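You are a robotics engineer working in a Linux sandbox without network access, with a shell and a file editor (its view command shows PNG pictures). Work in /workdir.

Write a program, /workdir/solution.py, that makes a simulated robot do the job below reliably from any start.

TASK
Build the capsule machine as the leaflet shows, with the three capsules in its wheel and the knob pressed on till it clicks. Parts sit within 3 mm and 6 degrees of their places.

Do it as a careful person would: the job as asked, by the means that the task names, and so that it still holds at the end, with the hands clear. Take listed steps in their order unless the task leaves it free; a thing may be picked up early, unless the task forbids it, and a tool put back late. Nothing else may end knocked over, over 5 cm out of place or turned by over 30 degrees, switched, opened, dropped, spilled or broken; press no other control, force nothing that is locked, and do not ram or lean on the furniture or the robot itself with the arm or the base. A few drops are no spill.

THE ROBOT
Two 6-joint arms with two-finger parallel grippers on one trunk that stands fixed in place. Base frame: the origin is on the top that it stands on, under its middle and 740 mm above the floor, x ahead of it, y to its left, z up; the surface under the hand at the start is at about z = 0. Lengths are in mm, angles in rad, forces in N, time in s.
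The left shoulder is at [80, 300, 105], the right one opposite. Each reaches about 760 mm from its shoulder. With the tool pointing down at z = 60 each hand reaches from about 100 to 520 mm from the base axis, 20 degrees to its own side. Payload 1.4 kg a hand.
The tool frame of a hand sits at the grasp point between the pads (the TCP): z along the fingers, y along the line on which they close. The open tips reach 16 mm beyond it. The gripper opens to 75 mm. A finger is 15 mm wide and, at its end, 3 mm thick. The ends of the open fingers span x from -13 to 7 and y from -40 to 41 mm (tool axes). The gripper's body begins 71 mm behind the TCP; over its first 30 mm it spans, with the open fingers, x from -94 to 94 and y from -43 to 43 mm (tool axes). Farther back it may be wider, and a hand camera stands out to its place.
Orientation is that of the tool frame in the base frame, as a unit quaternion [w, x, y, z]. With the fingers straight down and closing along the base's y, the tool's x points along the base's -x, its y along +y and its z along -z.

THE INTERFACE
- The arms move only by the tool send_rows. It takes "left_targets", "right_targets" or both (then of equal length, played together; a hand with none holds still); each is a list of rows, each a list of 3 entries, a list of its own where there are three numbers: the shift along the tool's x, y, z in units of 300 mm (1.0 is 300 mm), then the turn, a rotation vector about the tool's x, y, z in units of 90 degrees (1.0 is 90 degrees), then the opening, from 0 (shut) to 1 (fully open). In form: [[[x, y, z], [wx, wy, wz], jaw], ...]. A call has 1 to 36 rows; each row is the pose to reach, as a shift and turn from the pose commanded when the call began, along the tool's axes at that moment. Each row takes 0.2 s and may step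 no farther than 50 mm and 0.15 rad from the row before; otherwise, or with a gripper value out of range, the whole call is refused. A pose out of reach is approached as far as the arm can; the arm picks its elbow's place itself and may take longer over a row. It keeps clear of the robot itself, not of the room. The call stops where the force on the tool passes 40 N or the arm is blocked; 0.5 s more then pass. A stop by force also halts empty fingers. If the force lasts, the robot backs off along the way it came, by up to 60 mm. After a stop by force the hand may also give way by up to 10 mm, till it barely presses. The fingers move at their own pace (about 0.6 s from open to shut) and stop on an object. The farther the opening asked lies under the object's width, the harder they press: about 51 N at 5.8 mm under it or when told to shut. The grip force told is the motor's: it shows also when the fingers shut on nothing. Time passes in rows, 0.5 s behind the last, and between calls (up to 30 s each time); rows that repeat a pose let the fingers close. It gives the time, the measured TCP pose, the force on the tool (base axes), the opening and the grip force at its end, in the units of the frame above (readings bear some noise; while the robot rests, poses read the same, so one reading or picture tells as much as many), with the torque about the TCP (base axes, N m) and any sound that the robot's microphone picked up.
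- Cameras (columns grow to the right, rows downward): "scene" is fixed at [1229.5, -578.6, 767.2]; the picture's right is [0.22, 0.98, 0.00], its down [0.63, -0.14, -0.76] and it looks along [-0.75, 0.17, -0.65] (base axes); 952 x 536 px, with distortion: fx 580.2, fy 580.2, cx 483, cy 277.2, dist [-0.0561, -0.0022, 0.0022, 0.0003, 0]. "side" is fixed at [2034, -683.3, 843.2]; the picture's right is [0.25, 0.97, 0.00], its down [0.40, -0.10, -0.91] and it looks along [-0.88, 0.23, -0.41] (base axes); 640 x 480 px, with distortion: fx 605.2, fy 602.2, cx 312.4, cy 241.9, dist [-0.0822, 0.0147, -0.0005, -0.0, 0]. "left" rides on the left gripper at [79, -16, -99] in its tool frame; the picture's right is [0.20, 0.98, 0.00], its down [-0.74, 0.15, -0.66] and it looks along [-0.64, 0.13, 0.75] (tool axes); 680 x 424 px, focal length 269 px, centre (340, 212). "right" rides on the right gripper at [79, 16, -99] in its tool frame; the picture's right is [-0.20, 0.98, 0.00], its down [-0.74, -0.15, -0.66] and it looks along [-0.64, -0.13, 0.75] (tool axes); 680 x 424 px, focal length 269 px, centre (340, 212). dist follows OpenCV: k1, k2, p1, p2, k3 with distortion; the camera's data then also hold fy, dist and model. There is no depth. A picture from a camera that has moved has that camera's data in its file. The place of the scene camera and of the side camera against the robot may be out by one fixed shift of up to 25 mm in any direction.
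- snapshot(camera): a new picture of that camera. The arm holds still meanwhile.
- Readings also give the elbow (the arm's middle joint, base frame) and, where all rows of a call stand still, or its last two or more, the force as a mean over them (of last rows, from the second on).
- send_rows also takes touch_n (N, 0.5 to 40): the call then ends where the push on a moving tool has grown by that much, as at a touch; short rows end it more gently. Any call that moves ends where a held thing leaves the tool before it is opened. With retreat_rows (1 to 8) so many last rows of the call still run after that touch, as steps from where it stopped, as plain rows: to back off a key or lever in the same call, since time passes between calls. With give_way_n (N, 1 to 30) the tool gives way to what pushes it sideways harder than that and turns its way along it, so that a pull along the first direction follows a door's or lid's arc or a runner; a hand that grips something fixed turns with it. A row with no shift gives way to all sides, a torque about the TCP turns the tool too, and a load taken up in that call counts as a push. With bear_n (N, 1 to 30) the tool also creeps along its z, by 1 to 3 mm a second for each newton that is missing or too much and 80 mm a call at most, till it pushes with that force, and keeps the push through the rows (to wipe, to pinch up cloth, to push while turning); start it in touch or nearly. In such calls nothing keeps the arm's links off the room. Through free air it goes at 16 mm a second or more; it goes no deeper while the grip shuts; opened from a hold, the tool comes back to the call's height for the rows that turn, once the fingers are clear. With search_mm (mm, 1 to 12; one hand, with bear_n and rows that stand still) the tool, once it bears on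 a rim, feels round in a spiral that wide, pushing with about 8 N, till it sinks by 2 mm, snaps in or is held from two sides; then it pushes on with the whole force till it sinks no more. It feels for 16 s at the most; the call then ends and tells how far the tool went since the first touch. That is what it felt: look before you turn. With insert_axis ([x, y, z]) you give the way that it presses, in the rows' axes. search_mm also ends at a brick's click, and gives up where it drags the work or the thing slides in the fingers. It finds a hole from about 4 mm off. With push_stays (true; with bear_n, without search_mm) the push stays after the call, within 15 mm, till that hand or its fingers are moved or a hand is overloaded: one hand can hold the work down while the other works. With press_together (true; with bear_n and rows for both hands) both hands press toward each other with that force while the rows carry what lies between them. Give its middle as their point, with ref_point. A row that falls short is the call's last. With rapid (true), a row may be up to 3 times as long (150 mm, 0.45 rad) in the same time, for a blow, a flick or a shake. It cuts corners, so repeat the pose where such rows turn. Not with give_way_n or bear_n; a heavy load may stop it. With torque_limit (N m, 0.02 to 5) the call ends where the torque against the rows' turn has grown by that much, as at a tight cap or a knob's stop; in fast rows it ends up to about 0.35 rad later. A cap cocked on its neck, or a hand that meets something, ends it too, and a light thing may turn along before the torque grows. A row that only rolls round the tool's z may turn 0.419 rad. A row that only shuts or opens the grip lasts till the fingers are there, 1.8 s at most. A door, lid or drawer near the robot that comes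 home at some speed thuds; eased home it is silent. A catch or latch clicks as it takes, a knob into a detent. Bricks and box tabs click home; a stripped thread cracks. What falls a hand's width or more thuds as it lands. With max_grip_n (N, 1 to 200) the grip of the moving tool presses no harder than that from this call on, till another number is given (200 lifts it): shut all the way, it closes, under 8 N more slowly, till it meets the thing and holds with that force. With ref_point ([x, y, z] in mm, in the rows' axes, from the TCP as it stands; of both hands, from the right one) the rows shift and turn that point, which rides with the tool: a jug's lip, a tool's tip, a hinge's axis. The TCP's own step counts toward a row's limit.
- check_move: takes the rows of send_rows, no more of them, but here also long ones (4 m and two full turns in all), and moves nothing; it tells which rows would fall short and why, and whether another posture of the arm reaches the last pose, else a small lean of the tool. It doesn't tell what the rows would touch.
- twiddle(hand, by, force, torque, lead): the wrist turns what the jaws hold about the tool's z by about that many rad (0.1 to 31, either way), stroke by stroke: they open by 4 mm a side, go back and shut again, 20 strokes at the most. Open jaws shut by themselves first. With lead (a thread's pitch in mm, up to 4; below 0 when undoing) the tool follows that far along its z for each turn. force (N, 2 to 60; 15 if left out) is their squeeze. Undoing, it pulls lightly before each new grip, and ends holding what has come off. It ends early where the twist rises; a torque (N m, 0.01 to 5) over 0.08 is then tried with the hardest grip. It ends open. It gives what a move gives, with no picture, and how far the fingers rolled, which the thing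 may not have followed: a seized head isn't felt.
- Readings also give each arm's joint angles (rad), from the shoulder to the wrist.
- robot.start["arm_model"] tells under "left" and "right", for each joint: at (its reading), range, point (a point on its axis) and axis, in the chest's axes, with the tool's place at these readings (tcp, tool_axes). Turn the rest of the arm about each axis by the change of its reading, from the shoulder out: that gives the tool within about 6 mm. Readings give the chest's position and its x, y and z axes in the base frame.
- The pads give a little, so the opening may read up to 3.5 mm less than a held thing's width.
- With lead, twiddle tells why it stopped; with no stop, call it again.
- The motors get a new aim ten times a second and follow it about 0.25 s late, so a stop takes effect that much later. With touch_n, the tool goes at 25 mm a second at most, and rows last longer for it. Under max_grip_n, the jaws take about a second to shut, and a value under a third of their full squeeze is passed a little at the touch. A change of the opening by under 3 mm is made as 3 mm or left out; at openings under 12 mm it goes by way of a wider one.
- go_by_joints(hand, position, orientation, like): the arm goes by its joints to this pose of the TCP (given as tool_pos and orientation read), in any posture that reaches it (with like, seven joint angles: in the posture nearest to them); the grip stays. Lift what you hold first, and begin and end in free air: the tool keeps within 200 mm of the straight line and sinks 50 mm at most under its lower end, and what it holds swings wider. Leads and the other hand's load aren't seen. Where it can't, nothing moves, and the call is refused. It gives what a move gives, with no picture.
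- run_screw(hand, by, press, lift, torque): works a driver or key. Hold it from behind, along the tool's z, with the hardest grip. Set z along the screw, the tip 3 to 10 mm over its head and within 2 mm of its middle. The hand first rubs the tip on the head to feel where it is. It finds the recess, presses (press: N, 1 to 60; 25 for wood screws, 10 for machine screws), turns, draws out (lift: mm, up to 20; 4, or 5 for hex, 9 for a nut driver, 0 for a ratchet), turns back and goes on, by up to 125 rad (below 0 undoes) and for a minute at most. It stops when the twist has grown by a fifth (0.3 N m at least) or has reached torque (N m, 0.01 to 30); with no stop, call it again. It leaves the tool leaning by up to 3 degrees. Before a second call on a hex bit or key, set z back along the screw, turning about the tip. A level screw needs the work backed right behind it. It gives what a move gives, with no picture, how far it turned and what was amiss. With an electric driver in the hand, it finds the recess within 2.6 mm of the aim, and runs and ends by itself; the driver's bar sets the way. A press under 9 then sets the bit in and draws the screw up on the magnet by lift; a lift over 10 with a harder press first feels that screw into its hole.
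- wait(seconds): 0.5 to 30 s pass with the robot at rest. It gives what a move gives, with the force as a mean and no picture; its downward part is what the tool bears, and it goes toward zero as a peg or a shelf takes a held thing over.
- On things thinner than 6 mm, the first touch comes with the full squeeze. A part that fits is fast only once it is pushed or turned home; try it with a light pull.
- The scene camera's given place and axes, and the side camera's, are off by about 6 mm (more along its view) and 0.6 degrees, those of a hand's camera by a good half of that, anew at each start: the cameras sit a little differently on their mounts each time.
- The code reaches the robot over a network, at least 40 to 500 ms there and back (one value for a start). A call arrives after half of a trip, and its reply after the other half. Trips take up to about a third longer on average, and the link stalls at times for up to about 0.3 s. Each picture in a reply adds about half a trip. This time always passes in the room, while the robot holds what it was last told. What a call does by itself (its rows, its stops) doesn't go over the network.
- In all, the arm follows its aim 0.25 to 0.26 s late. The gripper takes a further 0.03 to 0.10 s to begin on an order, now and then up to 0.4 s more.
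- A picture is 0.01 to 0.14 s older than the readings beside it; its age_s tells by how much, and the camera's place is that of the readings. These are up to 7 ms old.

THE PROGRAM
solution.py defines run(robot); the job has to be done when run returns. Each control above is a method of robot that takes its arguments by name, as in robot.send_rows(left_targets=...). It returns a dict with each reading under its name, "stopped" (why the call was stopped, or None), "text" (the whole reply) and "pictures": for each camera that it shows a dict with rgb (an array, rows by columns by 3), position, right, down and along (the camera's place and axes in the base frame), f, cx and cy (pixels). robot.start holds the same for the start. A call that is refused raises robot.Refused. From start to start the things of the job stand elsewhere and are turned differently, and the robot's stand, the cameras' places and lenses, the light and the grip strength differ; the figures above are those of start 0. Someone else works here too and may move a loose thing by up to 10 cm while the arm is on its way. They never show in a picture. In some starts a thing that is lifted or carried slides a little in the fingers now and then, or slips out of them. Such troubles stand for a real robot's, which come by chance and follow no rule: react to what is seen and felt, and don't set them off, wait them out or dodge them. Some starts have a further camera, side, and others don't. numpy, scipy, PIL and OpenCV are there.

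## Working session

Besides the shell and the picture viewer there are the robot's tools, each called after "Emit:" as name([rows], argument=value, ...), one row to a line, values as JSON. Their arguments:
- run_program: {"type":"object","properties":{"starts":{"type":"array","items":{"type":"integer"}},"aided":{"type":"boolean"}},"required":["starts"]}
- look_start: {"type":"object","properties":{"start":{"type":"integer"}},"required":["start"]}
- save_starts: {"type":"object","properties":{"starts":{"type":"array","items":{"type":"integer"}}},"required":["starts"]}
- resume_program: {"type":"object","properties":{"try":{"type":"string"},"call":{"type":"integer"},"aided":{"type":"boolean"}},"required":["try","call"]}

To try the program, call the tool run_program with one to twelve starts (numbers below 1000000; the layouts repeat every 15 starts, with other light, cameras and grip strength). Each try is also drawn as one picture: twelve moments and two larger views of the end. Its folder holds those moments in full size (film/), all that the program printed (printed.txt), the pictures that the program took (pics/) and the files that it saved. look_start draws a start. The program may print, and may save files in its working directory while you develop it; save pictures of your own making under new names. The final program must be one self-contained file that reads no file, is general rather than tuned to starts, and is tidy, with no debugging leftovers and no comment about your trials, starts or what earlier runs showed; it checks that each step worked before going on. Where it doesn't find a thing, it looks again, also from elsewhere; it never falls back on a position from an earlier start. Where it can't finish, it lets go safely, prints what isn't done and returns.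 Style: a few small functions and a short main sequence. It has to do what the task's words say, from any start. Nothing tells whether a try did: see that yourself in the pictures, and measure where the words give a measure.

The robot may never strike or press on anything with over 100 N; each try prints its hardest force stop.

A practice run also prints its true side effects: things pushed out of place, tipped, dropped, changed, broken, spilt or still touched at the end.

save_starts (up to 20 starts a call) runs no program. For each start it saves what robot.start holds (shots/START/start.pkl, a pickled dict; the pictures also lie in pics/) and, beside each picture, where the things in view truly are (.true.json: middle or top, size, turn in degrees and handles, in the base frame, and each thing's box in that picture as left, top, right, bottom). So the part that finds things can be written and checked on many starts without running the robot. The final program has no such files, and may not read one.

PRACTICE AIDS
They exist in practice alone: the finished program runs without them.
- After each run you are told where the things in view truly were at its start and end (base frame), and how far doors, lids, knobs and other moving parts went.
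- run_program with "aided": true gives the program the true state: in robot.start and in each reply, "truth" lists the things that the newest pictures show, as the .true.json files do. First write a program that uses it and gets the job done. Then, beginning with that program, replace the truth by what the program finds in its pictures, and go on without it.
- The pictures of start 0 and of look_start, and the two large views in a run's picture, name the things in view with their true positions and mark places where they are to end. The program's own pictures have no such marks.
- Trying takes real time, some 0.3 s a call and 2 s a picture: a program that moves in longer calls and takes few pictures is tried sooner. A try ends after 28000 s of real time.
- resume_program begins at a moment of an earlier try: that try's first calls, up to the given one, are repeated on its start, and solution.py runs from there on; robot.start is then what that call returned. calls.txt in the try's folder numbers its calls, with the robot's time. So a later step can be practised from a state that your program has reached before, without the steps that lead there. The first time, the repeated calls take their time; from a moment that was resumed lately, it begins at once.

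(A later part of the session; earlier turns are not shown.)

```bash
cd /workdir && ps aux | grep -E "python|bl.sh" | grep -v grep | head; cat tmp/bl.txt | head -30; wc -l dev/src/*; cat dev/bl.sh; cat dev/hooks.py
```

```text
agent     5761  0.0  0.1   5260  4188 ?        S    10:03   0:00 bash dev/bl.sh 0 1 2 33 4 5 6 7 8 9 10 11 12 13 14
agent     5765  0.0  0.0   3660  2416 ?        S    10:03   0:00 xargs -P2 -I{} timeout 500 python dev/blind.py {}
agent     6561  0.0  0.0   7696  3228 ?        S    10:12   0:00 timeout 500 python dev/blind.py 14
   96 dev/src/a_math.py
  167 dev/src/b_shapes.py
  111 dev/src/c_belief.py
  184 dev/src/d_arm.py
  275 dev/src/e_vision.py
  275 dev/src/f_scene.py
  296 dev/src/g_plan.py
   19 dev/src/h_design.py
  178 dev/src/i_motion.py
  264 dev/src/j_steps.py
  110 dev/src/k_run.py
 1975 total
cd /workdir; for n in "$@"; do echo $n; done | xargs -P2 -I{} timeout 500 python dev/blind.py {}
for n in "$@"; do echo "== $n"; grep -h "RAKEPLAN\|TROUBLE\|END\|Error${P:+\|$P}" tmp/b$n/log.txt | grep -v "no place to look"| sed -E 's/^\[[^]]*cpu *([0-9]+)\]//; s/ +/ /g' | cut -c1-110| uniq | head -12; done
```

```bash
cd /workdir && sleep 45; cat tmp/bl.txt | grep -v "RAKEPLAN.*merit" | tr '\n' ' ' | cut -c1-4000; echo; cat dev/src/k_run.py
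```

```text
== 0  END [] == 1  END [] == 2  END [] == 33  END [] == 4  END [] == 5  END [] == 6  TROUBLE no clear way for the right arm  END [] == 7  END [] == 8  END [] == 9  TROUBLE no clear way for the right arm  END [] == 10  END [] == 11  END [] == 12  TROUBLE no clear way for the right arm  END [] == 13  TROUBLE no clear way for the right arm  RAKEPLAN capsule2 r 771 None  RAKEPLAN capsule2 r 771 None  RAKEPLAN capsule2 r 771 None  END [] == 14  END []  



# ---------------------------------------------------------------- the job

def take_stock(rig):
    """Check in the fixed camera that the loose things are where they were; find what is missing."""
    scene = rig.scene
    view = rig.look('scene')
    for body in scene.known():
        if body.parent is None and body.kind not in ('mast', 'rack', 'post'):
            scene.follow_up(view, body)
    if not all(body.known for body in scene.bodies):
        look_round(rig, 1)


def recover(rig):
    """Lift both hands clear after a mishap."""
    for arm in rig.scene.arms.values():
        rig.rise(arm, 30)
        rig.lift_clear(arm)
    for arm in rig.scene.arms.values():
        if not arm.held:
            with contextlib.suppress(Trouble):
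                rig.park(arm)


def out_of_reach(scene, steps):
    """The things that have to be raked nearer, the farthest first, then those that may lie in their way."""
    loose = [b for b in scene.all('capsule') + scene.all('lid') if b.parent is None and b.fetches < 3]
    loose.sort(key=lambda b: -norm(b.seen_from(scene.arms['right'].foot)[:2, 3]))
    far = [b for b in loose if awkward(scene, b, steps)]
    return far and far + [b for b in loose if b not in far and b.fetches < 1]


def fetch(rig, steps):
    """Make one move toward raking a thing into reach with the wheel; tell whether there was one."""
    arm, wheel = rig.scene.arms['right'], rig.scene.all('wheel')[0]
    for body in out_of_reach(rig.scene, steps):
        if plan := plan_rake(rig.scene, arm, wheel, body):
            body.fetches += 1 if arm.held else 0.4
            rake(rig, arm, body, plan.goal) if arm.held else pick(rig, arm, wheel, plan.grip)
            return True
    return False


def empty_seats(scene, steps):
    """The empty seats of the first step that is not done."""
    filled = [id(body.seat) for body in scene.bodies]
    return next(filter(None, ([seat for seat in step if id(seat) not in filled] for step in steps)), [])


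def advance(rig, steps):
    """Make one move toward the finished machine."""
    scene = rig.scene
    take_stock(rig)
    seats, wheel = empty_seats(scene, steps), scene.all('wheel')[0]
    kind, idle = seats[0].kind, not any(arm.held for arm in scene.arms.values())
    if kind == 'capsule' and len(seats) == 3 and idle and wheel.fetches < 2 and out_of_reach(scene, steps):
        wheel.seat, wheel.fetches = None, wheel.fetches + 1
    elif not (kind == 'wheel' and fetch(rig, steps)):
        plan = plan_move(scene, [b for b in scene.all(kind) if not b.seat], seats)
        if not plan.arm.held:
            pick(rig, plan.arm, plan.body, plan.grip)
        place(rig, plan.arm, plan.seat, plan.goal)


def persevere(rig, task, *arguments):
    """Do a task, and begin it again after each mishap."""
    for _ in range(5):
        with contextlib.suppress(Trouble):
            return task(rig, *arguments)
        with contextlib.suppress(Trouble):
            recover(rig)
    return task(rig, *arguments)


def build(rig, steps):
    for _ in range(60):
        if empty_seats(rig.scene, steps):
            persevere(rig, advance, steps)


def let_go(rig, arm):
    """Set down whatever a hand still holds, and withdraw it."""
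    if arm.held:
        grip = inv(arm.held.local)[None]
        plans = [best_plan(arm, arm.held, spot, grip, np.zeros(1), puts(rig.scene, arm, arm.held, spot, grip))
                 for spot in free_spots(rig.scene, arm.held)]
        plan = max(plans, key=lambda p: p.merit, default=None)
        if plan is None or not np.isfinite(plan.merit):
            raise Trouble(f'no place to set the {arm.held.kind} down')
        place(rig, arm, plan.seat, plan.goal)
    rig.park(arm)


def run(robot):
    rig = Rig(robot)
    steps = leaflet_steps(rig.scene.housing)
    try:
        persevere(rig, survey)
        build(rig, steps)
    except Trouble as trouble:
        print('Stopped:', trouble)
    for arm in rig.scene.arms.values():
        try:
            persevere(rig, let_go, arm)
        except Trouble as trouble:
            print(f'The {arm.hand} hand is not clear:', trouble)
    missing = [seat.kind for step in steps for seat in empty_seats(rig.scene, [step])]
    print('Not in place: ' + ', '.join(missing) if missing else 'The capsule machine is built.')
```

```bash
cd /workdir && cat dev/src/j_steps.py
```

```text
# ---------------------------------------------------------------- finding

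LOOKOUTS = [('right', 330, 130), ('right', 0, 150), ('right', -300, 30), ('left', -300, 200), ('left', -330, 40),
            ('left', -90, 220)]


def search(scene, views):
    """Look for everything that is missing; tell whether all is known."""
    fixed = [view for view in views if view.camera == 'scene']
    for kind in COUNTS:
        for body in scene.all(kind):
            if not (body.found or scene.find(body, views)
                    or kind not in ('post', 'pane') and len(views) > 1 and scene.find(body, fixed)):
                break
    return all(body.known for body in scene.bodies)


def blind_spot(views):
    """The place among the parts that the hands' cameras have seen least of."""
    spots = carry(TABLE, mesh(np.arange(-460, 500, 40), np.arange(-140, 320, 40), [60]))
    seen = sum((v.shows(carry(inv(v.frame.world), spots)) for v in views if v.camera != 'scene'), RANDOM.random(len(spots)))
    return spots[((cdist(spots, spots) < 110) @ 0.2 ** seen).argmax()]


def lookouts(scene):
    """Hands and points to look at: where things were lost, the whole table, then what was seen least."""
    def hand(target, turn):
        return 'left' if turn % 2 and norm(target - scene.arms['left'].foot.local[:3, 3]) < 550 else 'right'

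    lost = [body.lost_at for body in scene.bodies if not body.found and body.lost_at is not None]
    yield from [(hand(target, k), target) for target in lost for k in range(3)]
    yield from [(side, carry(TABLE, np.array([x, y, 30]))[0]) for side, x, y in LOOKOUTS]
    for k in range(10):
        target = blind_spot(scene.views)
        yield hand(target, k), target


def look_round(rig, at_least):
    """Look at the table from one place after another till every thing is found."""
    scene, views = rig.scene, []
    for k, (hand, target) in enumerate(lookouts(scene)):
        if k % len(LOOKOUTS) == 0:
            for arm in scene.arms.values() if k else []:
                rig.park(arm)
            views.append(rig.look('scene'))
        if k >= at_least and search(scene, views[-7:]):
            return
        arm, heading = scene.arms[hand], None if k < at_least else RANDOM.uniform(0, 7)
        rig.park(scene.other(arm))
        views.append(rig.look(rig.aim(arm, target, 260 + max(scene.unseen_height(), 120), 70, heading)))
    if not search(scene, views[-7:]):
        raise Trouble('not found: ' + ', '.join(b.kind for b in scene.bodies if not b.found))


def survey(rig):
    scene = rig.scene
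    view = scene.new_view('scene', rig.robot.start['pictures']['scene'])
    for body in 3 * [scene.all(kind)[0] for kind in ('housing', 'deck', 'wheel', 'lid', 'leaflet')]:
        if not body.found:
            scene.find(body, [view])
    for arm in scene.arms.values():
        rig.follow(arm, np.linspace(arm.q, np.r_[arm.q[0], -0.45, 1, 1.3, arm.q[4:]], 30))
    look_round(rig, len(LOOKOUTS))


# ---------------------------------------------------------------- taking and placing

def grasp(rig, arm, body, grip):
    """Shut the fingers on a thing; the pads centre it and square it."""
    pinch = PINCHES[body.kind]
    rig.jaws(arm, 0, max_grip_n=pinch.force)
    if not -5 < arm.opening - pinch.width < 2.5:
        reading = arm.opening
        rig.jaws(arm, pinch.opening)
        raise Trouble(f'no grip on the {body.kind}: the fingers read {reading:.0f} mm')
    body.attach(arm.tool)
    body.loosen(body.free * spread(1, 1.5))
    arm.held, body.seat, body.tried = body, None, []
    across, pad = grip[:3, 1], carry(grip, pinch.pad * Z)[0]
    rows = np.array([np.r_[across, np.cross(pad, across)] / 0.5, np.r_[0, 0, 0, np.cross(Z, across)] / DEG,
                     np.r_[0, 0, 0, Z] / DEG * (len(pinch.yaws) <= 4)])
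    rig.scene.belief.observe(arm.tool, body, inv(grip), rows.T @ rows, np.zeros(6))


def pick(rig, arm, body, grip):
    """Come down on a thing under the hand's own camera, take it and lift it."""
    planned, height = body.world, stand_off(body.shape, body.world, grip)
    body.tried.append(planned @ grip)
    rig.jaws(arm, PINCHES[body.kind].opening)
    rig.approach(arm, planned @ grip, height)
    for k, level in enumerate((height - 14, min(height / 3, 14), 0)):
        check = rig.scene.fit if k or body.parent else rig.scene.review
        if check(rig.look(arm.hand, [body]), body) is False:
            rig.scene.stand(body).lose()
            raise Trouble(f'the {body.kind} is not where it was')
        turns = symmetries(body.kind)
        body.turn(turns[norm(twist(inv(planned) @ body.world @ turns)[:, 3:], axis=1).argmin()])
        if norm(twist(inv(planned) @ body.world) * body.free / spread(14, 12)) > 1:
            raise Trouble(f'the {body.kind} has moved')
        rig.settle(arm, up(level) @ body.world @ grip, 2 if level else 1.2)
    rig.sees(arm.hand, body)
    rig.settle(arm, body.world @ grip, 1.5)
    grasp(rig, arm, body, grip)
    rig.rise(arm, 45)
    body.loosen(body.free * spread(0.7, 1))
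    rig.sees(arm.hand, body)


class Placing:
    """A held thing on its way down to a seat, watched by two cameras."""

    def __init__(self, rig, arm, seat, goal):
        self.rig, self.arm, self.body, self.seat, self.goal = rig, arm, arm.held, seat, goal
        self.drop = goal[2, 3] - seat.place[2, 3]
        self.mouth, self.aside = max(seat.entry - self.drop, 0), np.zeros(2)
        self.cameras, self.watched, self.clicks = [arm.hand], [self.body], rig.clicks

    def tool(self, height):
        """The pose of the tool that holds the thing this far above its goal."""
        return self.seat.frame.world @ pose((*self.aside, height)) @ self.goal @ inv(self.body.local)

    def offset(self):
        """How the thing is shifted and turned from its goal, in the axes of what it is put on."""
        off = twist(inv(pose((*self.aside, 0)) @ self.goal) @ self.body.seen_from(self.seat.frame))
        return (off.reshape(2, 3) @ self.goal[:3, :3].T).ravel()

    def height(self):
        return self.offset()[2]

    def miss(self):
        """How far the thing's foot is from lying straight above its goal."""
        return norm(self.offset() * [1, 1, 0, 20, 20, self.body.shape.bounds.half[0] * self.body.free[5]])

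    def watch(self):
        self.body.loosen(self.body.free * spread(0.3, 0.4))
        for camera in self.cameras:
            self.rig.sees(camera, *self.watched)

    def check_site(self):
        """Make sure that what the thing is to go on has not been moved meanwhile."""
        site = self.seat.frame
        if site is not self.rig.scene.table and not (far := self.rig.sees('scene', site)):
            if not (near := self.rig.sees(self.cameras[-1], site)) and False in (far, near):
                raise Trouble(f'the {site.kind} has moved')

    def hover(self):
        rig, scene = self.rig, self.rig.scene
        rig.approach(self.arm, self.tool(0), self.mouth + 16)
        if self.seat.frame in (scene.housing, scene.rack):
            self.check_site()
            target = carry(self.seat.frame.world @ self.goal, 0.7 * self.mouth * Z)[0]
            steep = self.body.kind in ('ramp', 'capsule')
            self.cameras.append(rig.aim(scene.other(self.arm), target, 210, 50 if steep else 25))
        elif self.body.kind == 'wheel':
            self.cameras.append('scene')
        self.check_site()
        self.body.loosen(self.body.free * spread(1, 1.5))

    def align(self):
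        """Bring the thing just above the mouth of its seat."""
        for _ in range(4):
            self.watch()
            if self.miss() < 1.5 and self.height() < self.mouth + 11:
                break
            if self.height() > self.mouth + 24:
                self.rig.settle(self.arm, self.tool(self.height()), 1.2)
            self.rig.settle(self.arm, self.tool(self.mouth + 8), 1.2)
        for height in (5, 3, 1.5, 1.5, 1.5):
            if self.height() > self.mouth + 2.5 or self.miss() > 0.8:
                self.rig.glide(self.arm, self.tool(self.mouth + height))

    def lower(self, height, push=0):
        path = self.arm.solve(between(self.arm.tool.world, self.tool(height)))
        self.rig.follow(self.arm, path, 5, False, push)

    def sink(self):
        """Go down in steps till the thing is home or bears on something."""
        height, push = self.height(), 0
        while height > (4 if self.drop else 0.3) and push < (3 if height < 2.5 else 9):
            self.lower(max(height - (5 if height > self.mouth - 5 else 12), -2), push)
            before, height = height, self.height()
            push += 2.5 * (before - height < 1.5)

    def press(self):
        """Push harder and harder, once more after the click; tell whether it came."""
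        for push in range(8, 50, 3):
            clicked = self.rig.clicks > self.clicks
            self.lower(max(self.height() - 1, -3), push)
            if clicked or norm(self.arm.force) > 35:
                break
        return self.rig.clicks > self.clicks

    def insert(self):
        scene, felt = self.rig.scene, 0
        home = 12 if self.seat.frame is scene.table else 7 if self.drop else 4 if self.mouth > 40 else 1.8
        for self.aside in [(0, 0), (0, 0), (1.2, 0), (-1.2, 0), (0, 1.2), (0, -1.2)]:
            self.align()
            self.sink()
            felt += self.height() < home + 1
            self.watch()
            if self.body.kind == 'knob' and self.seat.frame is scene.housing:
                if self.height() < self.mouth - 2 and self.press():
                    return
            elif self.height() < home or felt == 2:
                return
            self.rig.rise(self.arm, self.mouth + 9 - self.height())
        raise Trouble(f'the {self.body.kind} does not go in')

    def release(self):
        rig, arm, body, seat = self.rig, self.arm, self.body, self.seat
        rig.glide(arm, arm.tool.world, free=False)
        rig.jaws(arm, PINCHES[body.kind].width + 11)
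        arm.held, body.fallen = None, bool(self.goal[2, 2] < 0.5)
        if seat.frame is rig.scene.table:
            body.rest(body.world, 2, 2)
        else:
            body.put(seat.frame, up(-self.drop) @ self.goal, body.free * spread(0.5, 0.5))
        rig.rise(arm, stand_off(body.shape, body.world, arm.tool.seen_from(body)))

    def confirm(self):
        """See that the thing lies where it was put, if need be from new sides."""
        rig, body, seat, seen = self.rig, self.body, self.seat, False
        others = (rig.aim(self.arm, body.world[:3, 3], 150 + body.shape.height, 60, heading) for heading in (0, 2, 4))
        for camera in itertools.chain(self.cameras, others):
            body.loosen(rig.scene.play(body) * (0.3 + self.drop / 40))
            if rig.sees(camera, body):
                seen = True
                if seat.frame is not rig.scene.housing:
                    return
                if body.kind == 'knob' or seated(body, seat):
                    body.seat = seat
                    return
        if not seen:
            body.lose()
        raise Trouble(f'the {body.kind} does not sit in its place')


def seated(body, seat):
    off = twist(inv(seat.place @ symmetries(body.kind)) @ body.local)
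    lateral, vertical = dict(capsule=(12, 7), ramp=(2.6, 2.5)).get(body.kind, (5, 2.5))
    return ((norm(off[:, :2], axis=1) < lateral) & (off[:, 2] < vertical)
            & (norm((off * body.free)[:, 3:], axis=1) < 5 * DEG)).any()


def place(rig, arm, seat, goal):
    placing = Placing(rig, arm, seat, goal)
    placing.hover()
    placing.insert()
    placing.release()
    placing.confirm()


def rake(rig, arm, body, path):
    """Lower a pocket of the held wheel over a thing and draw it along the table."""
    wheel, cover = arm.held, inv(body.world) @ path[0]
    placing = Placing(rig, arm, Seat('wheel', body, cover, body.shape.height - cover[2, 3]), cover)
    placing.watched.insert(0, body)
    placing.hover()
    placing.insert()
    body.rest(path[-1] @ inv(cover), 6, 10)
    rig.follow(arm, arm.solve(path @ inv(wheel.local)), 8, free=False)
    rig.rise(arm, 80)
```

```bash
cd /workdir && cat dev/src/f_scene.py
```

```text
# ---------------------------------------------------------------- the things on the table

TABLE, TABLE_HALF, WALL = about(Z, -44.5 * DEG, (295, -334, 0)), np.array([660, 365]), -330
COUNTS = dict(mast=1, housing=1, deck=1, wheel=1, lid=1, leaflet=1, ramp=1, knob=1, cup=1, capsule=3, rack=1, post=4, pane=4)
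PERIOD = dict(lid=90, wheel=90, post=90, pane=180, knob=0, capsule=0)
LOOK_ALIKES = {kind: about(Z, yaws) for kind, yaws in dict(
    housing=QUARTERS, deck=QUARTERS, cup=QUARTERS, ramp=QUARTERS[::2], post=QUARTERS[:3] / 3, wheel=QUARTERS / 4).items()}
LOOK_ALIKES['rack'] = pose(mesh([0], [0, -50, 50], [0]))
LYING_POST = about(X, np.pi / 2, 11 * Z) @ up(-42)
GOOD = 0.5


def look_alikes(kind, T):
    """T and the other poses in which a thing looks nearly the same."""
    if T[2, 2] < 0.5:
        return T @ about(Y, QUARTERS[::2], 42 * Z) @ up(-42)
    return T @ LOOK_ALIKES.get(kind, up([0]))


def inside_table(points):
    """How far points lie inside the table's edges."""
    return (TABLE_HALF - np.abs(carry(inv(TABLE), points)[..., :2])).min(-1)


def table_grid(step, margin=0):
    half = TABLE_HALF - margin
    spots = carry(TABLE, mesh(np.arange(-half[0], half[0], step), np.arange(-half[1], half[1], step), [0]))
    return spots[(spots[:, 0] > -170) & (norm(spots - [60, -300, 0], axis=1) < 900)]


def probes(group, colour, step):
    """Points of a group of shapes that show a colour."""
    pieces = [(solid, rim, T) for shape, T in group for solid, rim in zip(shape.solids, shape.rims)
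              if solid.colour == colour]
    sizes = np.cumsum([np.sort(solid.half)[1:].prod() for solid, _, _ in pieces])
    inside = []
    for k in RANDOM.permutation(np.searchsorted(sizes, np.linspace(0, sizes[-1], 62)[1:-1])):
        solid, rim, T = pieces[k]
        point = rim[RANDOM.integers(len(rim)), :3]
        inset = step * (0.4 if len(solid.hulls) > 1 else RANDOM.uniform(0.1, 2))
        inside.append(carry(T, point + (solid.middle - point) * min(1, inset / norm(solid.middle - point)))[0])
    return np.array(inside)


class Scene:
    """All things, both arms and the latest views."""

    def __init__(self, start):
        self.belief = belief = Belief()
        self.arms = {hand: Arm(belief, hand) for hand in ('right', 'left')}
        self.bodies = [Body(belief, kind) for kind, count in COUNTS.items() for _ in range(count)]
        self.housing, self.rack = self.all('housing')[0], self.all('rack')[0]
        self.table = Frame(belief)
        self.all('mast')[0].rest(pose(), 8, 0)
        for pane, y in zip(self.all('pane'), SLOTS):
            pane.put(self.rack, pose((0, y, 10)), spread([0.8, 0.4, 0.1], [1, 0.1, 0.3]))
            pane.found = True
        self.cameras = dict(scene=Frame(belief, None, camera_pose(start['pictures']['scene']), spread(14, 0.6)))
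        for hand, arm in self.arms.items():
            arm.read(start)
            mount = inv(tool_reading(start, hand)) @ camera_pose(start['pictures'][hand])
            arm.eye.put(arm.tool, mount, spread(3, 0.35))
            self.cameras[hand] = arm.eye
        self.levels = {camera: [] for camera in self.cameras}
        self.views, self.spare, self.foreseen = [], [Frame(belief) for _ in range(8)], []

    def all(self, kind):
        return [b for b in self.bodies if b.kind == kind]

    def known(self):
        return [b for b in self.bodies if b.known]

    def obstacles(self, *skip):
        """Shapes and poses of the things, with the parts of the foreseen steps in their seats."""
        built = {seat.kind for seat in self.foreseen}
        return ([(b.shape, b.world) for b in self.known() if b not in skip and b.kind not in built]
                + [(SHAPES[seat.kind], seat.frame.world @ seat.place) for seat in self.foreseen])

    def other(self, arm):
        return self.arms['left' if arm.hand == 'right' else 'right']

    def doubt(self, arm):
        """How far a hand may be from where it is thought to be among the things."""
        return 1.5 * np.sqrt(np.trace(self.belief.doubt(self.housing, arm.tool)[:3, :3]))

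    def unseen_height(self):
        """How high things may stand that have not been found yet."""
        return max([b.shape.height for b in self.bodies if not b.known], default=0)

    def group(self, body):
        return [body] + [b for b in self.bodies if b.found and b.parent is body]

    def stand(self, body):
        """The rack for a pane that is in it, else the thing itself."""
        return self.rack if body.parent is self.rack else body

    def new_view(self, camera, picture):
        frame = self.spare.pop() if self.spare else self.views.pop(0).frame
        frame.put(self.cameras[camera], np.eye(4), np.zeros(6))
        frame.attach(None)
        self.views.append(View(camera, picture, frame, self.arms.values()))
        self.views[-1].balance([(b.shape, b.seen_from(frame)) for b in self.known()], self.levels[camera])
        return self.views[-1]

    def match(self, view, body, shift=np.zeros(6), slid=0):
        group = self.group(body)
        others = view.hands + [(b.shape, b.seen_from(view.frame)) for b in self.known() if b not in group]
        return Match(view, [(b.shape, b.seen_from(body)) for b in group], others, body.seen_from(view.frame) @ up(-slid),
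                     self.belief.doubt(view.frame, body) + np.diag(shift ** 2))

    def play(self, body):
        """How far a thing may have shifted unnoticed."""
        if body.kind == 'pane':
            guided = {self.rack: spread([4, 4, 0], [0, 0, 3]), self.housing: spread([0, 0, 5], 0)}
            return guided.get(body.parent, spread([5, 0, 5], [0, 6, 0]))
        return body.free * spread(5, 6) if body.parent else body.leeway(body.local, 8, 6)

    def fit(self, view, body):
        """Refine a thing's pose from a view; None if too little of it shows, else whether it is there."""
        match = self.match(view, body)
        if match.doubtful:
            shift, held = self.play(body), any(arm.held is body for arm in self.arms.values())
            luck = 0.5 * np.count_nonzero(shift) / match.count
            for slid in (0, 14, 28, 42) if held else (0,):
                again = self.match(view, body, shift, slid)
                if again.count > 0.7 * match.count and again.score - luck > max(match.score + 0.06, 0.6):
                    self.stand(body).loosen(shift + spread(slid * Z, 0))
                    match = again
        if match.quality > GOOD:
            self.belief.observe(view.frame, body, match.pose, match.information, match.pull)
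        return None if match.count < 20 else bool(match.quality > GOOD)

    def fit_fingers(self, view, arm):
        first, second = arm.fingers
        group = [(first.shape, np.eye(4)), (second.shape, second.seen_from(first))]
        palm = [(SHAPES['palm'], arm.tool.seen_from(view.frame))]
        match = Match(view, group, palm, first.seen_from(arm.eye), self.belief.doubt(arm.eye, first))
        if match.quality > 0.3:
            self.belief.observe(arm.eye, first, match.pose, match.information, match.pull)
        view.hands = [(shape, first.seen_from(arm.eye) @ T) for shape, T in group] + palm + [
            entry for entry in view.hands if norm(entry[1][:3, 3]) > 160]

    def prominence(self, view, body):
        """About how many pixels across a thing shows."""
        corners = carry(body.seen_from(view.frame), body.shape.edges[::len(body.shape.edges) // 30, :3])
        return view.shows(corners).mean() ** 2 * body.shape.radius * view.focal[0] / norm(corners, axis=1).mean()

    def settle_view(self, view, skip=(), count=2):
        """Pin a view down by the largest things in it; an onlooker that disagrees is itself in error."""
        marks = [b for b in self.known() if b.parent is None and b.shape.colour in HUES and b not in skip]
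        marks.sort(key=lambda b: -self.prominence(view, b))
        onlooker = view.camera in self.arms and self.other(self.arms[view.camera]).held
        if onlooker and marks and self.match(view, marks[0]).doubtful:
            view.frame.loosen(spread(4, 2.5))
        for body in marks[:count + 2]:
            if count and self.prominence(view, body) > 8 and self.fit(view, body):
                count -= 1

    def rivals(self, body):
        """The things whose places are ruled out for a body; a fallen one may lie on the low ones."""
        return [b for b in self.known() if not body.fallen or b.shape.height > 30 or b.shape.colour == body.shape.colour]

    def evidence(self, view, body, colour):
        """+1 where a view shows the colour, -1 where it does not, 0 where something known is in the way."""
        image = (2 * (grooved_metal(view.tone) if colour == 'ivory' else likeness(view.tone, colour)) - 1).astype(np.float32)
        things = [(b.shape, b.seen_from(view.frame)) for b in self.rivals(body) if b.kind not in ('pane', 'rack')]
        image[view.covered(things) > 0] = 0
        if colour not in HUES and body.kind != 'leaflet':
            T, pixels = inv(TABLE) @ view.frame.world, mesh(*map(np.arange, view.size[::-1]))[:, ::-1]
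            rays = np.c_[(pixels - view.centre) / view.focal, np.ones(len(pixels))] @ T[:3, :3].T
            hits = T[:2, 3] + rays[:, :2] * T[2, 3] / np.maximum(-rays[:, 2:], 1e-3)
            image *= (np.abs(hits) < TABLE_HALF - 10).all(1).reshape(image.shape)
        return cv2.GaussianBlur(image, (0, 0), 1)

    def candidates(self, body, views, stance):
        """The likeliest poses of a thing anywhere on the table."""
        colour = 'glass' if body is self.rack else body.shape.colour
        width = body.shape.bounds.half[0]
        step = np.clip(width / 6, 5, 24)
        inside = probes([(b.shape, stance @ b.seen_from(body)) for b in self.group(body)], colour, step)
        yaws = np.arange(0, PERIOD.get(body.kind, 360) or 1, np.clip(1200 / width, 10, 90)) * DEG
        if stance is LYING_POST:
            yaws = np.arange(0, 180, 15) * DEG
        elif body.kind == 'post':
            inside[:, 2] = 84
        around = lathe([(1.6 * width + 8, inside[:, 2].mean())], sides=12)
        images = [self.evidence(view, body, colour) for view in views]
        if body.kind in ('leaflet', 'post'):
            images = [cv2.morphologyEx(image, cv2.MORPH_CLOSE, np.ones((int(6 + width / 9),) * 2)) for image in images]

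        def seen(points):
            for view, image in zip(views, images):
                local = carry(inv(view.frame.world), points)
                yield sample(image, view.project(local)) * view.shows(local), unit(local)

        def cost(places, count=60):
            poses, votes = about(Z, places[:, 2], places * [1, 1, 0]), []
            rings = seen(carry(poses, around)) if width < 30 else [(np.zeros((1, 1)), None)] * len(views)
            for (shown, rays), (ring, _) in zip(seen(carry(poses, inside[:count])), rings):
                rays = rays - rays.mean(1, keepdims=True)
                size = norm(np.cross(rays[:, 1:], rays[:, :-1]), axis=2).mean(1) ** 0.25
                votes.append(size * (np.maximum(shown.mean(1), -0.4) - 2 * np.maximum((ring > 0).mean(1) - 0.35, 0)))
            return 0.7 * np.max(votes, 0) - np.sum(votes, 0)

        spots, taken = table_grid(step), [(b.shape, b.world) for b in self.rivals(body)]
        spots = spots[gaps(spots + 5 * Z, 0.7 * body.shape.bounds.half[:2].min(), taken) > 0]
        spots = spots[np.max([e.max(1) for e, _ in seen(spots[:, None] + inside[:4 if width < 30 else 16])], 0) > 0]
        places = (spots[:, None] + np.outer(yaws, Z)).reshape(-1, 3)
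        if len(places):
            costs = np.concatenate([cost(part, 20) for part in np.array_split(places, 1 + len(places) // 3000)])
            places = places[np.argsort(costs)[:1500]]
        for _ in range(5):
            if len(places):
                best = evolve(cost, places, [step, step, 0.2], 8, 64)
                places = places[norm(places[:, :2] - best[:2], axis=1) > min(width + 8, 40)]
                if cost(best[None])[0] < 0:
                    yield about(Z, best[2], best * [1, 1, 0]) @ stance

    def best_match(self, view, body, poses, sigma):
        matches = []
        for T in poses:
            body.put(None, T, sigma)
            matches.append(self.match(view, body))
        enough = np.clip(self.prominence(view, body), 20, 80)
        return max([m for m in matches if m.count >= enough and m.score > GOOD], key=lambda m: m.score, default=None)

    def accept(self, body, match, shift=40, turn=20):
        """Take a thing to stand on the table where a match has found it."""
        body.rest(match.view.frame.world @ match.pose, shift, turn)
        self.belief.observe(match.view.frame, body, match.pose, match.information, match.pull)

    def find(self, body, views):
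        """Search the whole table for a thing."""
        body.found = False
        reach = np.clip(body.shape.bounds.half[0] / 10, 4, 15)
        stances = [np.eye(4)] + [LYING_POST] * (body.fallen and body.kind == 'post')
        for T in (T for stance in stances for T in self.candidates(body, views, stance)):
            sigma = np.maximum(body.leeway(T, reach, 8), body.free * spread(1.5, 0.4))
            body.put(None, T, sigma)
            ranked = sorted(views, key=lambda v: -self.prominence(v, body))[:3]
            alikes = look_alikes(body.kind, T)
            matches = [m for m in (self.best_match(view, body, alikes, sigma) for view in ranked) if m]
            if sum(m.score - 0.45 for m in matches) > (0.3 if body.kind == 'post' else 0.19):
                best = max(matches, key=lambda m: m.score + 0.1 * np.log(self.prominence(m.view, body) + 1))
                self.accept(body, best)
                for match in matches:
                    if match is not best:
                        self.fit(match.view, body)
                return True
        return False

    def review(self, view, body):
        """Fit a thing on the table afresh in a close view, in case it has shifted or was mistaken."""
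        last, sigma = body.world, body.leeway(body.world, 5, 8)
        same = self.best_match(view, body, [last], sigma * (np.r_[1, 1, 1, 1, 1, 0.3] if body.kind == 'wheel' else 1))
        other = self.best_match(view, body, look_alikes(body.kind, last)[1:], sigma)
        match = other if other and (not same or other.score > same.score + 0.01 + 4 / other.count) else same
        body.rest(last, 3, 3)
        if match:
            self.accept(body, match, 10, 6)
        return bool(match)

    def follow_up(self, view, body):
        """Make sure that a loose thing is where it was, else look for it in this view."""
        if self.fit(view, body) is False:
            last = body.world
            if not self.find(body, [view]):
                body.rest(last, 3, 3)


def tool_reading(reply, hand):
    return pose(reply[hand + '_tool_pos'],
                Rotation.from_quat(np.roll(reply[hand + '_orientation'], -1)).as_rotvec())
```

```bash
cd /workdir && cat dev/src/e_vision.py
```

```text
# ---------------------------------------------------------------- pictures

WOOD = np.array([0.14, -0.27])
HUES = dict(teal=(186, 28, 0.25), blue=(118, 26, 0.1), purple=(56, 26, 0.2), yellow=(-81, 13, 0.5),
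            orange=(-53, 13, 0.46), red=(-5, 24, 0.42), pink=(10, 28, 0.17))
PALE = dict(ivory=(0.21, 1.1), snow=(0.1, 1.16))


def soft_step(value):
    return np.clip(value + 0.5, 0, 1)


def likeness(tone, colour):
    """How much tones (log red/green, log blue/green, brightness) look like a colour, from 0 to 1."""
    a, b, bright = np.moveaxis(tone, -1, 0)
    strength = np.hypot(a, b)
    if colour in PALE:
        most, least = PALE[colour]
        return soft_step((most - strength) / (0.35 * most)) * soft_step((bright - least) / 0.2)
    if colour == 'white':
        return np.maximum(likeness(tone, 'snow'), likeness(tone, 'pink') * soft_step((bright - 0.75) / 0.2))
    if colour == 'dark':
        return soft_step((0.62 - bright) / 0.15)
    if colour == 'glass':
        green = soft_step((0.1 - np.abs(a + 0.02)) / 0.04) * soft_step((0.09 - np.abs(b + 0.18)) / 0.04)
        return np.maximum(green, 0.55 * soft_step((0.88 - bright) / 0.1))
    hue, width, least = HUES[colour]
    off = np.abs((np.arctan2(b, a) / DEG - hue + 180) % 360 - 180)
    return soft_step((width - off) / 8) * soft_step((strength - least) / (0.3 * least))


def grooved_metal(tone):
    """Where a picture is paler or much darker than its surroundings, as on the posts' faces and in their grooves."""
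    tone = tone.copy()
    tone[..., 2] /= cv2.medianBlur(np.clip(100 * tone[..., 2], 60, 255).astype(np.uint8), 51) / 100
    return cv2.dilate(np.maximum(likeness(tone, 'ivory'), likeness(tone, 'dark')), np.ones((3, 3)))


def sample(image, pixels):
    flat = pixels.reshape(-1, 2).astype(np.float32)
    padded = np.pad(flat, ((0, -len(flat) % 1000 or 1000), (0, 0))).reshape(-1, 1000, 2)
    values = cv2.remap(image, padded, None, cv2.INTER_LINEAR, borderMode=cv2.BORDER_REPLICATE)
    return values.reshape(-1, *image.shape[2:])[:len(flat)].reshape(pixels.shape[:-1] + image.shape[2:])


def camera_pose(picture):
    axes = np.array([picture['right'], picture['down'], picture['along']]).T
    return pose(picture['position'], Rotation.from_matrix(axes).as_rotvec())


class View:
    """A picture, the frame it was taken from, and the parts of the robot that stood in it."""

    def __init__(self, camera, picture, frame, arms):
        self.camera, self.frame, self.dist = camera, frame, picture.get('dist')
        self.focal = np.array([picture['f'], picture.get('fy', picture['f'])])
        self.centre = np.array([picture['cx'], picture['cy']]) - 0.5
        self.size = np.array(picture['rgb'].shape[1::-1])
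        rgb = picture['rgb'].astype(np.float32)
        log = np.log(cv2.GaussianBlur(rgb, (0, 0), 0.8) + 8)
        self.tone = np.dstack([log[..., 0] - log[..., 1], log[..., 2] - log[..., 1], np.exp(log.mean(2)) - 8])
        mix = np.array([[1 / 3, 1 / 3, 1 / 3], [1.2, -1.2, 0], [0, -1.2, 1.2]], np.float32)
        self.contrast = cv2.transform(cv2.GaussianBlur(rgb, (0, 0), 0.6), mix)
        self.grain = float(np.median(norm(self.contrast[::5, 1:] - self.contrast[::5, :-1], axis=2)))
        self.hands, self.balls = [], []
        for arm in arms:
            self.hands += [(f.shape, f.seen_from(frame)) for f in arm.fingers]
            self.hands.append((SHAPES['palm'], arm.tool.seen_from(frame)))
            centres, radii = arm.outline()
            centres = carry(inv(frame.world), centres)
            own = norm(arm.eye.seen_from(frame)[:3, 3]) < 10
            count = LINKS + (0 if own else len(PALM_BALLS))
            self.balls.append(np.c_[centres, radii + 2][:count])
        self.balls = np.vstack(self.balls)

    def covered(self, things):
        """A mask of what these things and the robot cover in the picture."""
        hulls = [carry(T, s.corners) for shape, T in things + self.hands for s in shape.blocks]
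        hulls += [ball[:3] + lathe([(ball[3], 0)], sides=12) for ball in self.balls]
        mask = np.zeros(self.size[::-1], np.uint8)
        for points in hulls:
            if points[:, 2].min() > 5:
                pixels = np.clip(np.rint(self.project(points)), -3000, 3000).astype(np.int32)
                cv2.fillConvexPoly(mask, cv2.convexHull(pixels), 1)
        return cv2.dilate(mask, np.ones((3, 3), np.uint8))

    def balance(self, things, levels):
        """Take out the colour cast and the exposure, going by the bare table in this and earlier pictures."""
        top = carry(inv(self.frame.world), table_grid(12))
        pixels = self.project(top[self.shows(top)])
        wood = sample(self.tone, pixels)[sample(self.covered(things), pixels) == 0]
        if len(wood) > 500:
            guesses = wood[::len(wood) // 100, :2]
            support = (cdist(guesses, wood[:, :2]) < 0.05).sum(1) * np.exp(-8 * norm(guesses - WOOD, axis=1) ** 2)
            usual = np.median(levels, 0)[:2] if len(levels) > 2 else guesses[support.argmax()]
            wood = wood[norm(wood[:, :2] - usual, axis=1) < 0.11]
        if len(wood) > 500:
            levels.append(np.median(wood, 0))
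        level = np.median(levels or [np.r_[WOOD, 135]], 0)
        self.tone -= np.r_[level[:2] - WOOD, 0].astype(np.float32)
        self.tone[..., 2] /= levels[-1][2] if len(wood) > 500 else level[2]

    def project(self, points):
        p = points[..., :2] / np.maximum(points[..., 2:], 1e-3)
        if self.dist is not None:
            k1, k2, p1, p2, k3 = self.dist
            r2 = np.minimum((p * p).sum(-1, keepdims=True), 1.5)
            p = p * (1 + r2 * (k1 + r2 * (k2 + r2 * k3)) + 2 * p @ [[p2], [p1]]) + r2 * [p2, p1]
        return p * self.focal + self.centre

    def shows(self, points):
        pixels = self.project(points)
        return (points[..., 2] > 20) & ((pixels > 3) & (pixels < self.size - 4)).all(-1)

    def cast(self, rays, scene):
        """Depth, normal and colour of the first opaque thing along each ray."""
        along = rays @ self.balls[:, :3].T
        inside = self.balls[:, 3] ** 2 - (self.balls[:, :3] ** 2).sum(1) + along ** 2
        depth = np.where((inside > 0) & (along > 0), along - np.sqrt(np.abs(inside)), np.inf).min(1)
        normal, colour = np.zeros_like(rays), np.full(len(rays), None)
        for shape, T in scene:
            origin, local = -T[:3, 3] @ T[:3, :3], rays @ T[:3, :3]
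            if shape.colour == 'glass' or not len(rays_near(origin, local, shape.bounds)):
                continue
            for solid in shape.solids:
                k = rays_near(origin, local, solid)
                if len(k):
                    t, n = solid.cast(origin, local[k])
                    first = t < depth[k]
                    depth[k[first]], normal[k[first]] = t[first], n[first] @ T[:3, :3].T
                    colour[k[first]] = solid.colour
        return depth, normal, colour

    def outline(self, targets, others, count=500):
        """Visible edge points of the targets, with their normals in the picture and the colours on both sides."""
        rows = []
        for shape, T in targets:
            e = shape.edges
            pitch = max(norm(T[:3, 3]), 100) / self.focal[0] * (2.5 if shape.radius > 30 else 1.6)
            e = e[np.arange(len(e)) * 0.618034 % 1 < e[:, 12] / pitch]
            points, turned = carry(T, e[:, :3]), e[:, 3:12].reshape(-1, 3, 3) @ T[:3, :3].T
            facing = np.einsum('nij,nj->ni', turned, unit(points))
            crease = ((e[:, 6:9] * e[:, 9:12]).sum(1) < 0.87) & (shape.colour != 'glass')
            keep = self.shows(points) & (np.abs(facing[:, 0]) < 0.96) & (crease | (facing[:, 1] * facing[:, 2] < 0))
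            inward = np.sign(np.cross(turned[:, 0], points) @ carry(T, shape.bounds.middle[None])[0])
            rows.append(np.c_[points, turned[:, 0] * np.where(inward < 0, 1, -1)[:, None],
                              np.full(len(e), shape.colour == 'glass')][keep])
        rows = np.vstack(rows)
        rows = rows[np.arange(len(rows)) * 0.414214 % 1 < count / max(len(rows), 1)]
        points, glass = rows[:, :3], rows[:, 6] > 0
        normals = unit(self.project(points + 0.1 * rows[:, 3:6]) - self.project(points))[:, ::-1] * [1, -1]
        aside = np.c_[normals, np.zeros(len(points))] * 1.2 / self.focal[0] * points[:, 2:]
        hits = self.cast(unit(np.vstack([points, points - aside, points + aside])), targets + others)
        depth, normal, colour = (np.reshape(h, (3, len(points)) + h.shape[1:]) for h in hits)
        beyond = np.minimum(depth, 1e5) - norm(points, axis=1)
        touch = 8 * points[:, 2] / self.focal[0] + 1
        real = (colour[1] != colour[2]) | ((normal[1] * normal[2]).sum(1) < 0.85) | (np.ptp(beyond[1:], axis=0) > 2 * touch)
        keep = (beyond[0] > -0.4) & (beyond[1:].min(0) > -touch) & (glass | real & (beyond[1:].min(0) < touch))
        upward = self.frame.world[2, :3]
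        colour[(normal @ upward > 0.9) & (unit(points) @ upward > -0.5)] = 'glare'
        return points[keep], normals[keep], np.where(glass, [['glass'], [None]], colour[1:]).T[keep]

    def edge_profiles(self, points, normals, colours, reach, mercy):
        """Along each normal, in half pixels: the strength and the exact place of the edges there."""
        t = np.arange(-2 * reach - 4, 2 * reach + 5, dtype=np.float32) / 2
        line = self.project(points)[:, None] + normals[:, None] * t[:, None]
        rows = [sample(self.contrast, line + k * normals[:, None, ::-1] * [1, -1]) for k in (-1.2, 0, 1.2)]
        across = norm(np.gradient(sum(rows) / 3, axis=1), axis=2) * 2
        sideways = norm(rows[2] - rows[0], axis=2) / 2.4
        strength = np.maximum(across - self.grain, 0) / (across + 4 + self.grain)
        strength *= across ** 2 / (across ** 2 + 2 * sideways ** 2 + 0.1)
        tone = sample(self.tone, line)
        for colour in set(colours.ravel()) & {*HUES, 'dark', 'snow'}:
            k = np.nonzero((colours == colour).any(1))[0]
            like = likeness(tone[k], colour)
            for side, shift in enumerate((3, -3)):
                beside = np.roll(like, shift, 1)
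                strength[k] *= np.select([colours[k, side, None] == name for name in (colour, 'glare')],
                                         [mercy + (1 - mercy) * beside, 1], 1 - 0.7 * beside)
        shaded = (colours == 'shade') @ [1, -1]
        rising = (np.roll(tone[..., 2], -2, 1) - np.roll(tone[..., 2], 2, 1)) * shaded[:, None]
        strength *= np.where(shaded[:, None], np.clip(rising / 0.08, 0.05, 1), 1)
        k = np.nonzero(colours[:, 0] == 'glass')[0]
        tinge = np.abs(tone[k, :, 0] + 0.1) + 0.4 * np.abs(tone[k, :, 1] + 0.08)
        strength[k] = np.sqrt(strength[k]) * np.clip((np.roll(tinge, -3, 1) - np.roll(tinge, 3, 1)) / 0.06, 0.05, 1)
        before, after = np.roll(across, 1, 1), np.roll(across, -1, 1)
        strength *= (across >= before) & (across > after) & (np.abs(t) <= reach)
        place = t + np.clip(0.25 * (before - after) / np.minimum(before - 2 * across + after, -1e-6), -0.25, 0.25)
        return strength.astype(np.float32), place.astype(np.float32)


def rays_near(origin, rays, solid):
    to = solid.middle - origin
    return np.nonzero(to @ to - (rays @ to) ** 2 < solid.half @ solid.half + 0.1)[0]


class Match:
    """Fits a rigid group of shapes to the edges of a view, from a pose and its covariance."""
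    STRAY = 0.1

    def __init__(self, view, group, others, T, doubt):
        self.view, self.group, self.others, self.start = view, group, others, T
        self.mercy = 0.3 if norm(T[:3, 3]) < 300 else 0.1
        values, vectors = np.linalg.eigh(doubt * 1.5 + np.diag(spread(0.1, 0.05) ** 2))
        self.root = vectors * np.sqrt(np.abs(values))
        self.guess, self.quality, self.count, self.score = np.zeros(6), 0, 0, -np.inf
        for wide in (True, False):
            if not self.linearise(wide):
                return
            self.search() if wide else self.settle()

    @property
    def doubtful(self):
        return self.count >= 20 and (self.quality < 0.62 or self.surprise > 4.5)

    def linearise(self, wide):
        view = self.view
        self.pose = T = self.start @ untwist(self.root @ self.guess)
        points, normals, colours = view.outline([(s, T @ L) for s, L in self.group], self.others, 350 if wide else 700)
        self.count = len(points)
        if self.count < 12:
            return False
        pixels = view.project(points)
        slope = np.stack([((view.project(points + 0.01 * a) - pixels) * normals).sum(1) * 100 for a in T[:3, :3].T], 1)
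        self.slopes = np.c_[slope, np.cross(carry(inv(T), points), slope)]
        self.J = self.slopes @ self.root
        self.blur = np.quantile(norm(self.J, axis=1), 0.8)
        self.reach = int(np.clip(2.5 * self.blur + 3, 4, 60)) if wide else 5
        self.strength, self.place = view.edge_profiles(points, normals, colours, self.reach, self.mercy)
        self.weight = min(1, 60 / self.count)
        return True

    def attraction(self, guesses, width):
        """For each guess and edge point: how well an edge agrees, and how far off it lies."""
        kernel = np.exp(-0.5 * (np.arange(-int(6 * width), int(6 * width) + 1) / 2 / width) ** 2)[None]
        shift = (guesses - self.guess) @ self.J.T
        cell = np.clip(np.rint(2 * shift).astype(int) + 2 * self.reach + 4, 0, 4 * self.reach + 8)
        mass, moment = (cv2.filter2D(m, -1, kernel, borderType=cv2.BORDER_CONSTANT)[np.arange(self.count), cell]
                        for m in (self.strength, self.strength * self.place))
        mass = np.maximum(mass, 1e-4)
        return mass, moment / mass - shift

    def scores(self, guesses, width):
        mass = np.minimum(self.attraction(guesses, width)[0], 1)
        return self.weight * np.log1p(mass / self.STRAY).sum(1) - 0.5 * (guesses ** 2).sum(1)

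    def improve(self, guesses, width):
        mass, off = self.attraction(guesses, width)
        weights = mass / (mass + 3 * self.STRAY) * self.weight / (0.6 * width) ** 2
        normal = (self.J.T * weights[:, None]) @ self.J + np.eye(6)
        return guesses + np.linalg.solve(normal, ((weights * off) @ self.J - guesses)[..., None])[..., 0]

    def search(self):
        width = np.clip(0.25 * self.blur, 1.2, 6)
        guesses = RANDOM.normal(size=(int(np.clip(150 * self.blur, 100, 1500)), 6))
        guesses[0] = 0
        guesses = guesses[np.argsort(-self.scores(guesses, width))[:int(np.clip(6 * self.blur, 6, 40))]]
        for w in np.geomspace(width, 1, 8):
            guesses = self.improve(guesses, w)
        self.guess = guesses[self.scores(guesses, 1).argmax()]

    def settle(self):
        guess = self.guess[None]
        for width in (1.5, 1.2, 1, 0.8, 0.7, 0.7):
            guess = self.improve(guess, width)
        (mass,), (off,) = self.attraction(guess, 0.7)
        weights = mass / (mass + 3 * self.STRAY) * self.weight / 0.5 ** 2
        self.pose = self.start @ untwist(self.root @ guess[0])
        self.information = (self.slopes.T * weights) @ self.slopes
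        self.pull = self.slopes.T @ (weights * off)
        self.quality = np.mean(mass / (mass + self.STRAY))
        self.surprise = norm(guess)
        self.score = self.quality - 0.004 * self.surprise ** 2
```

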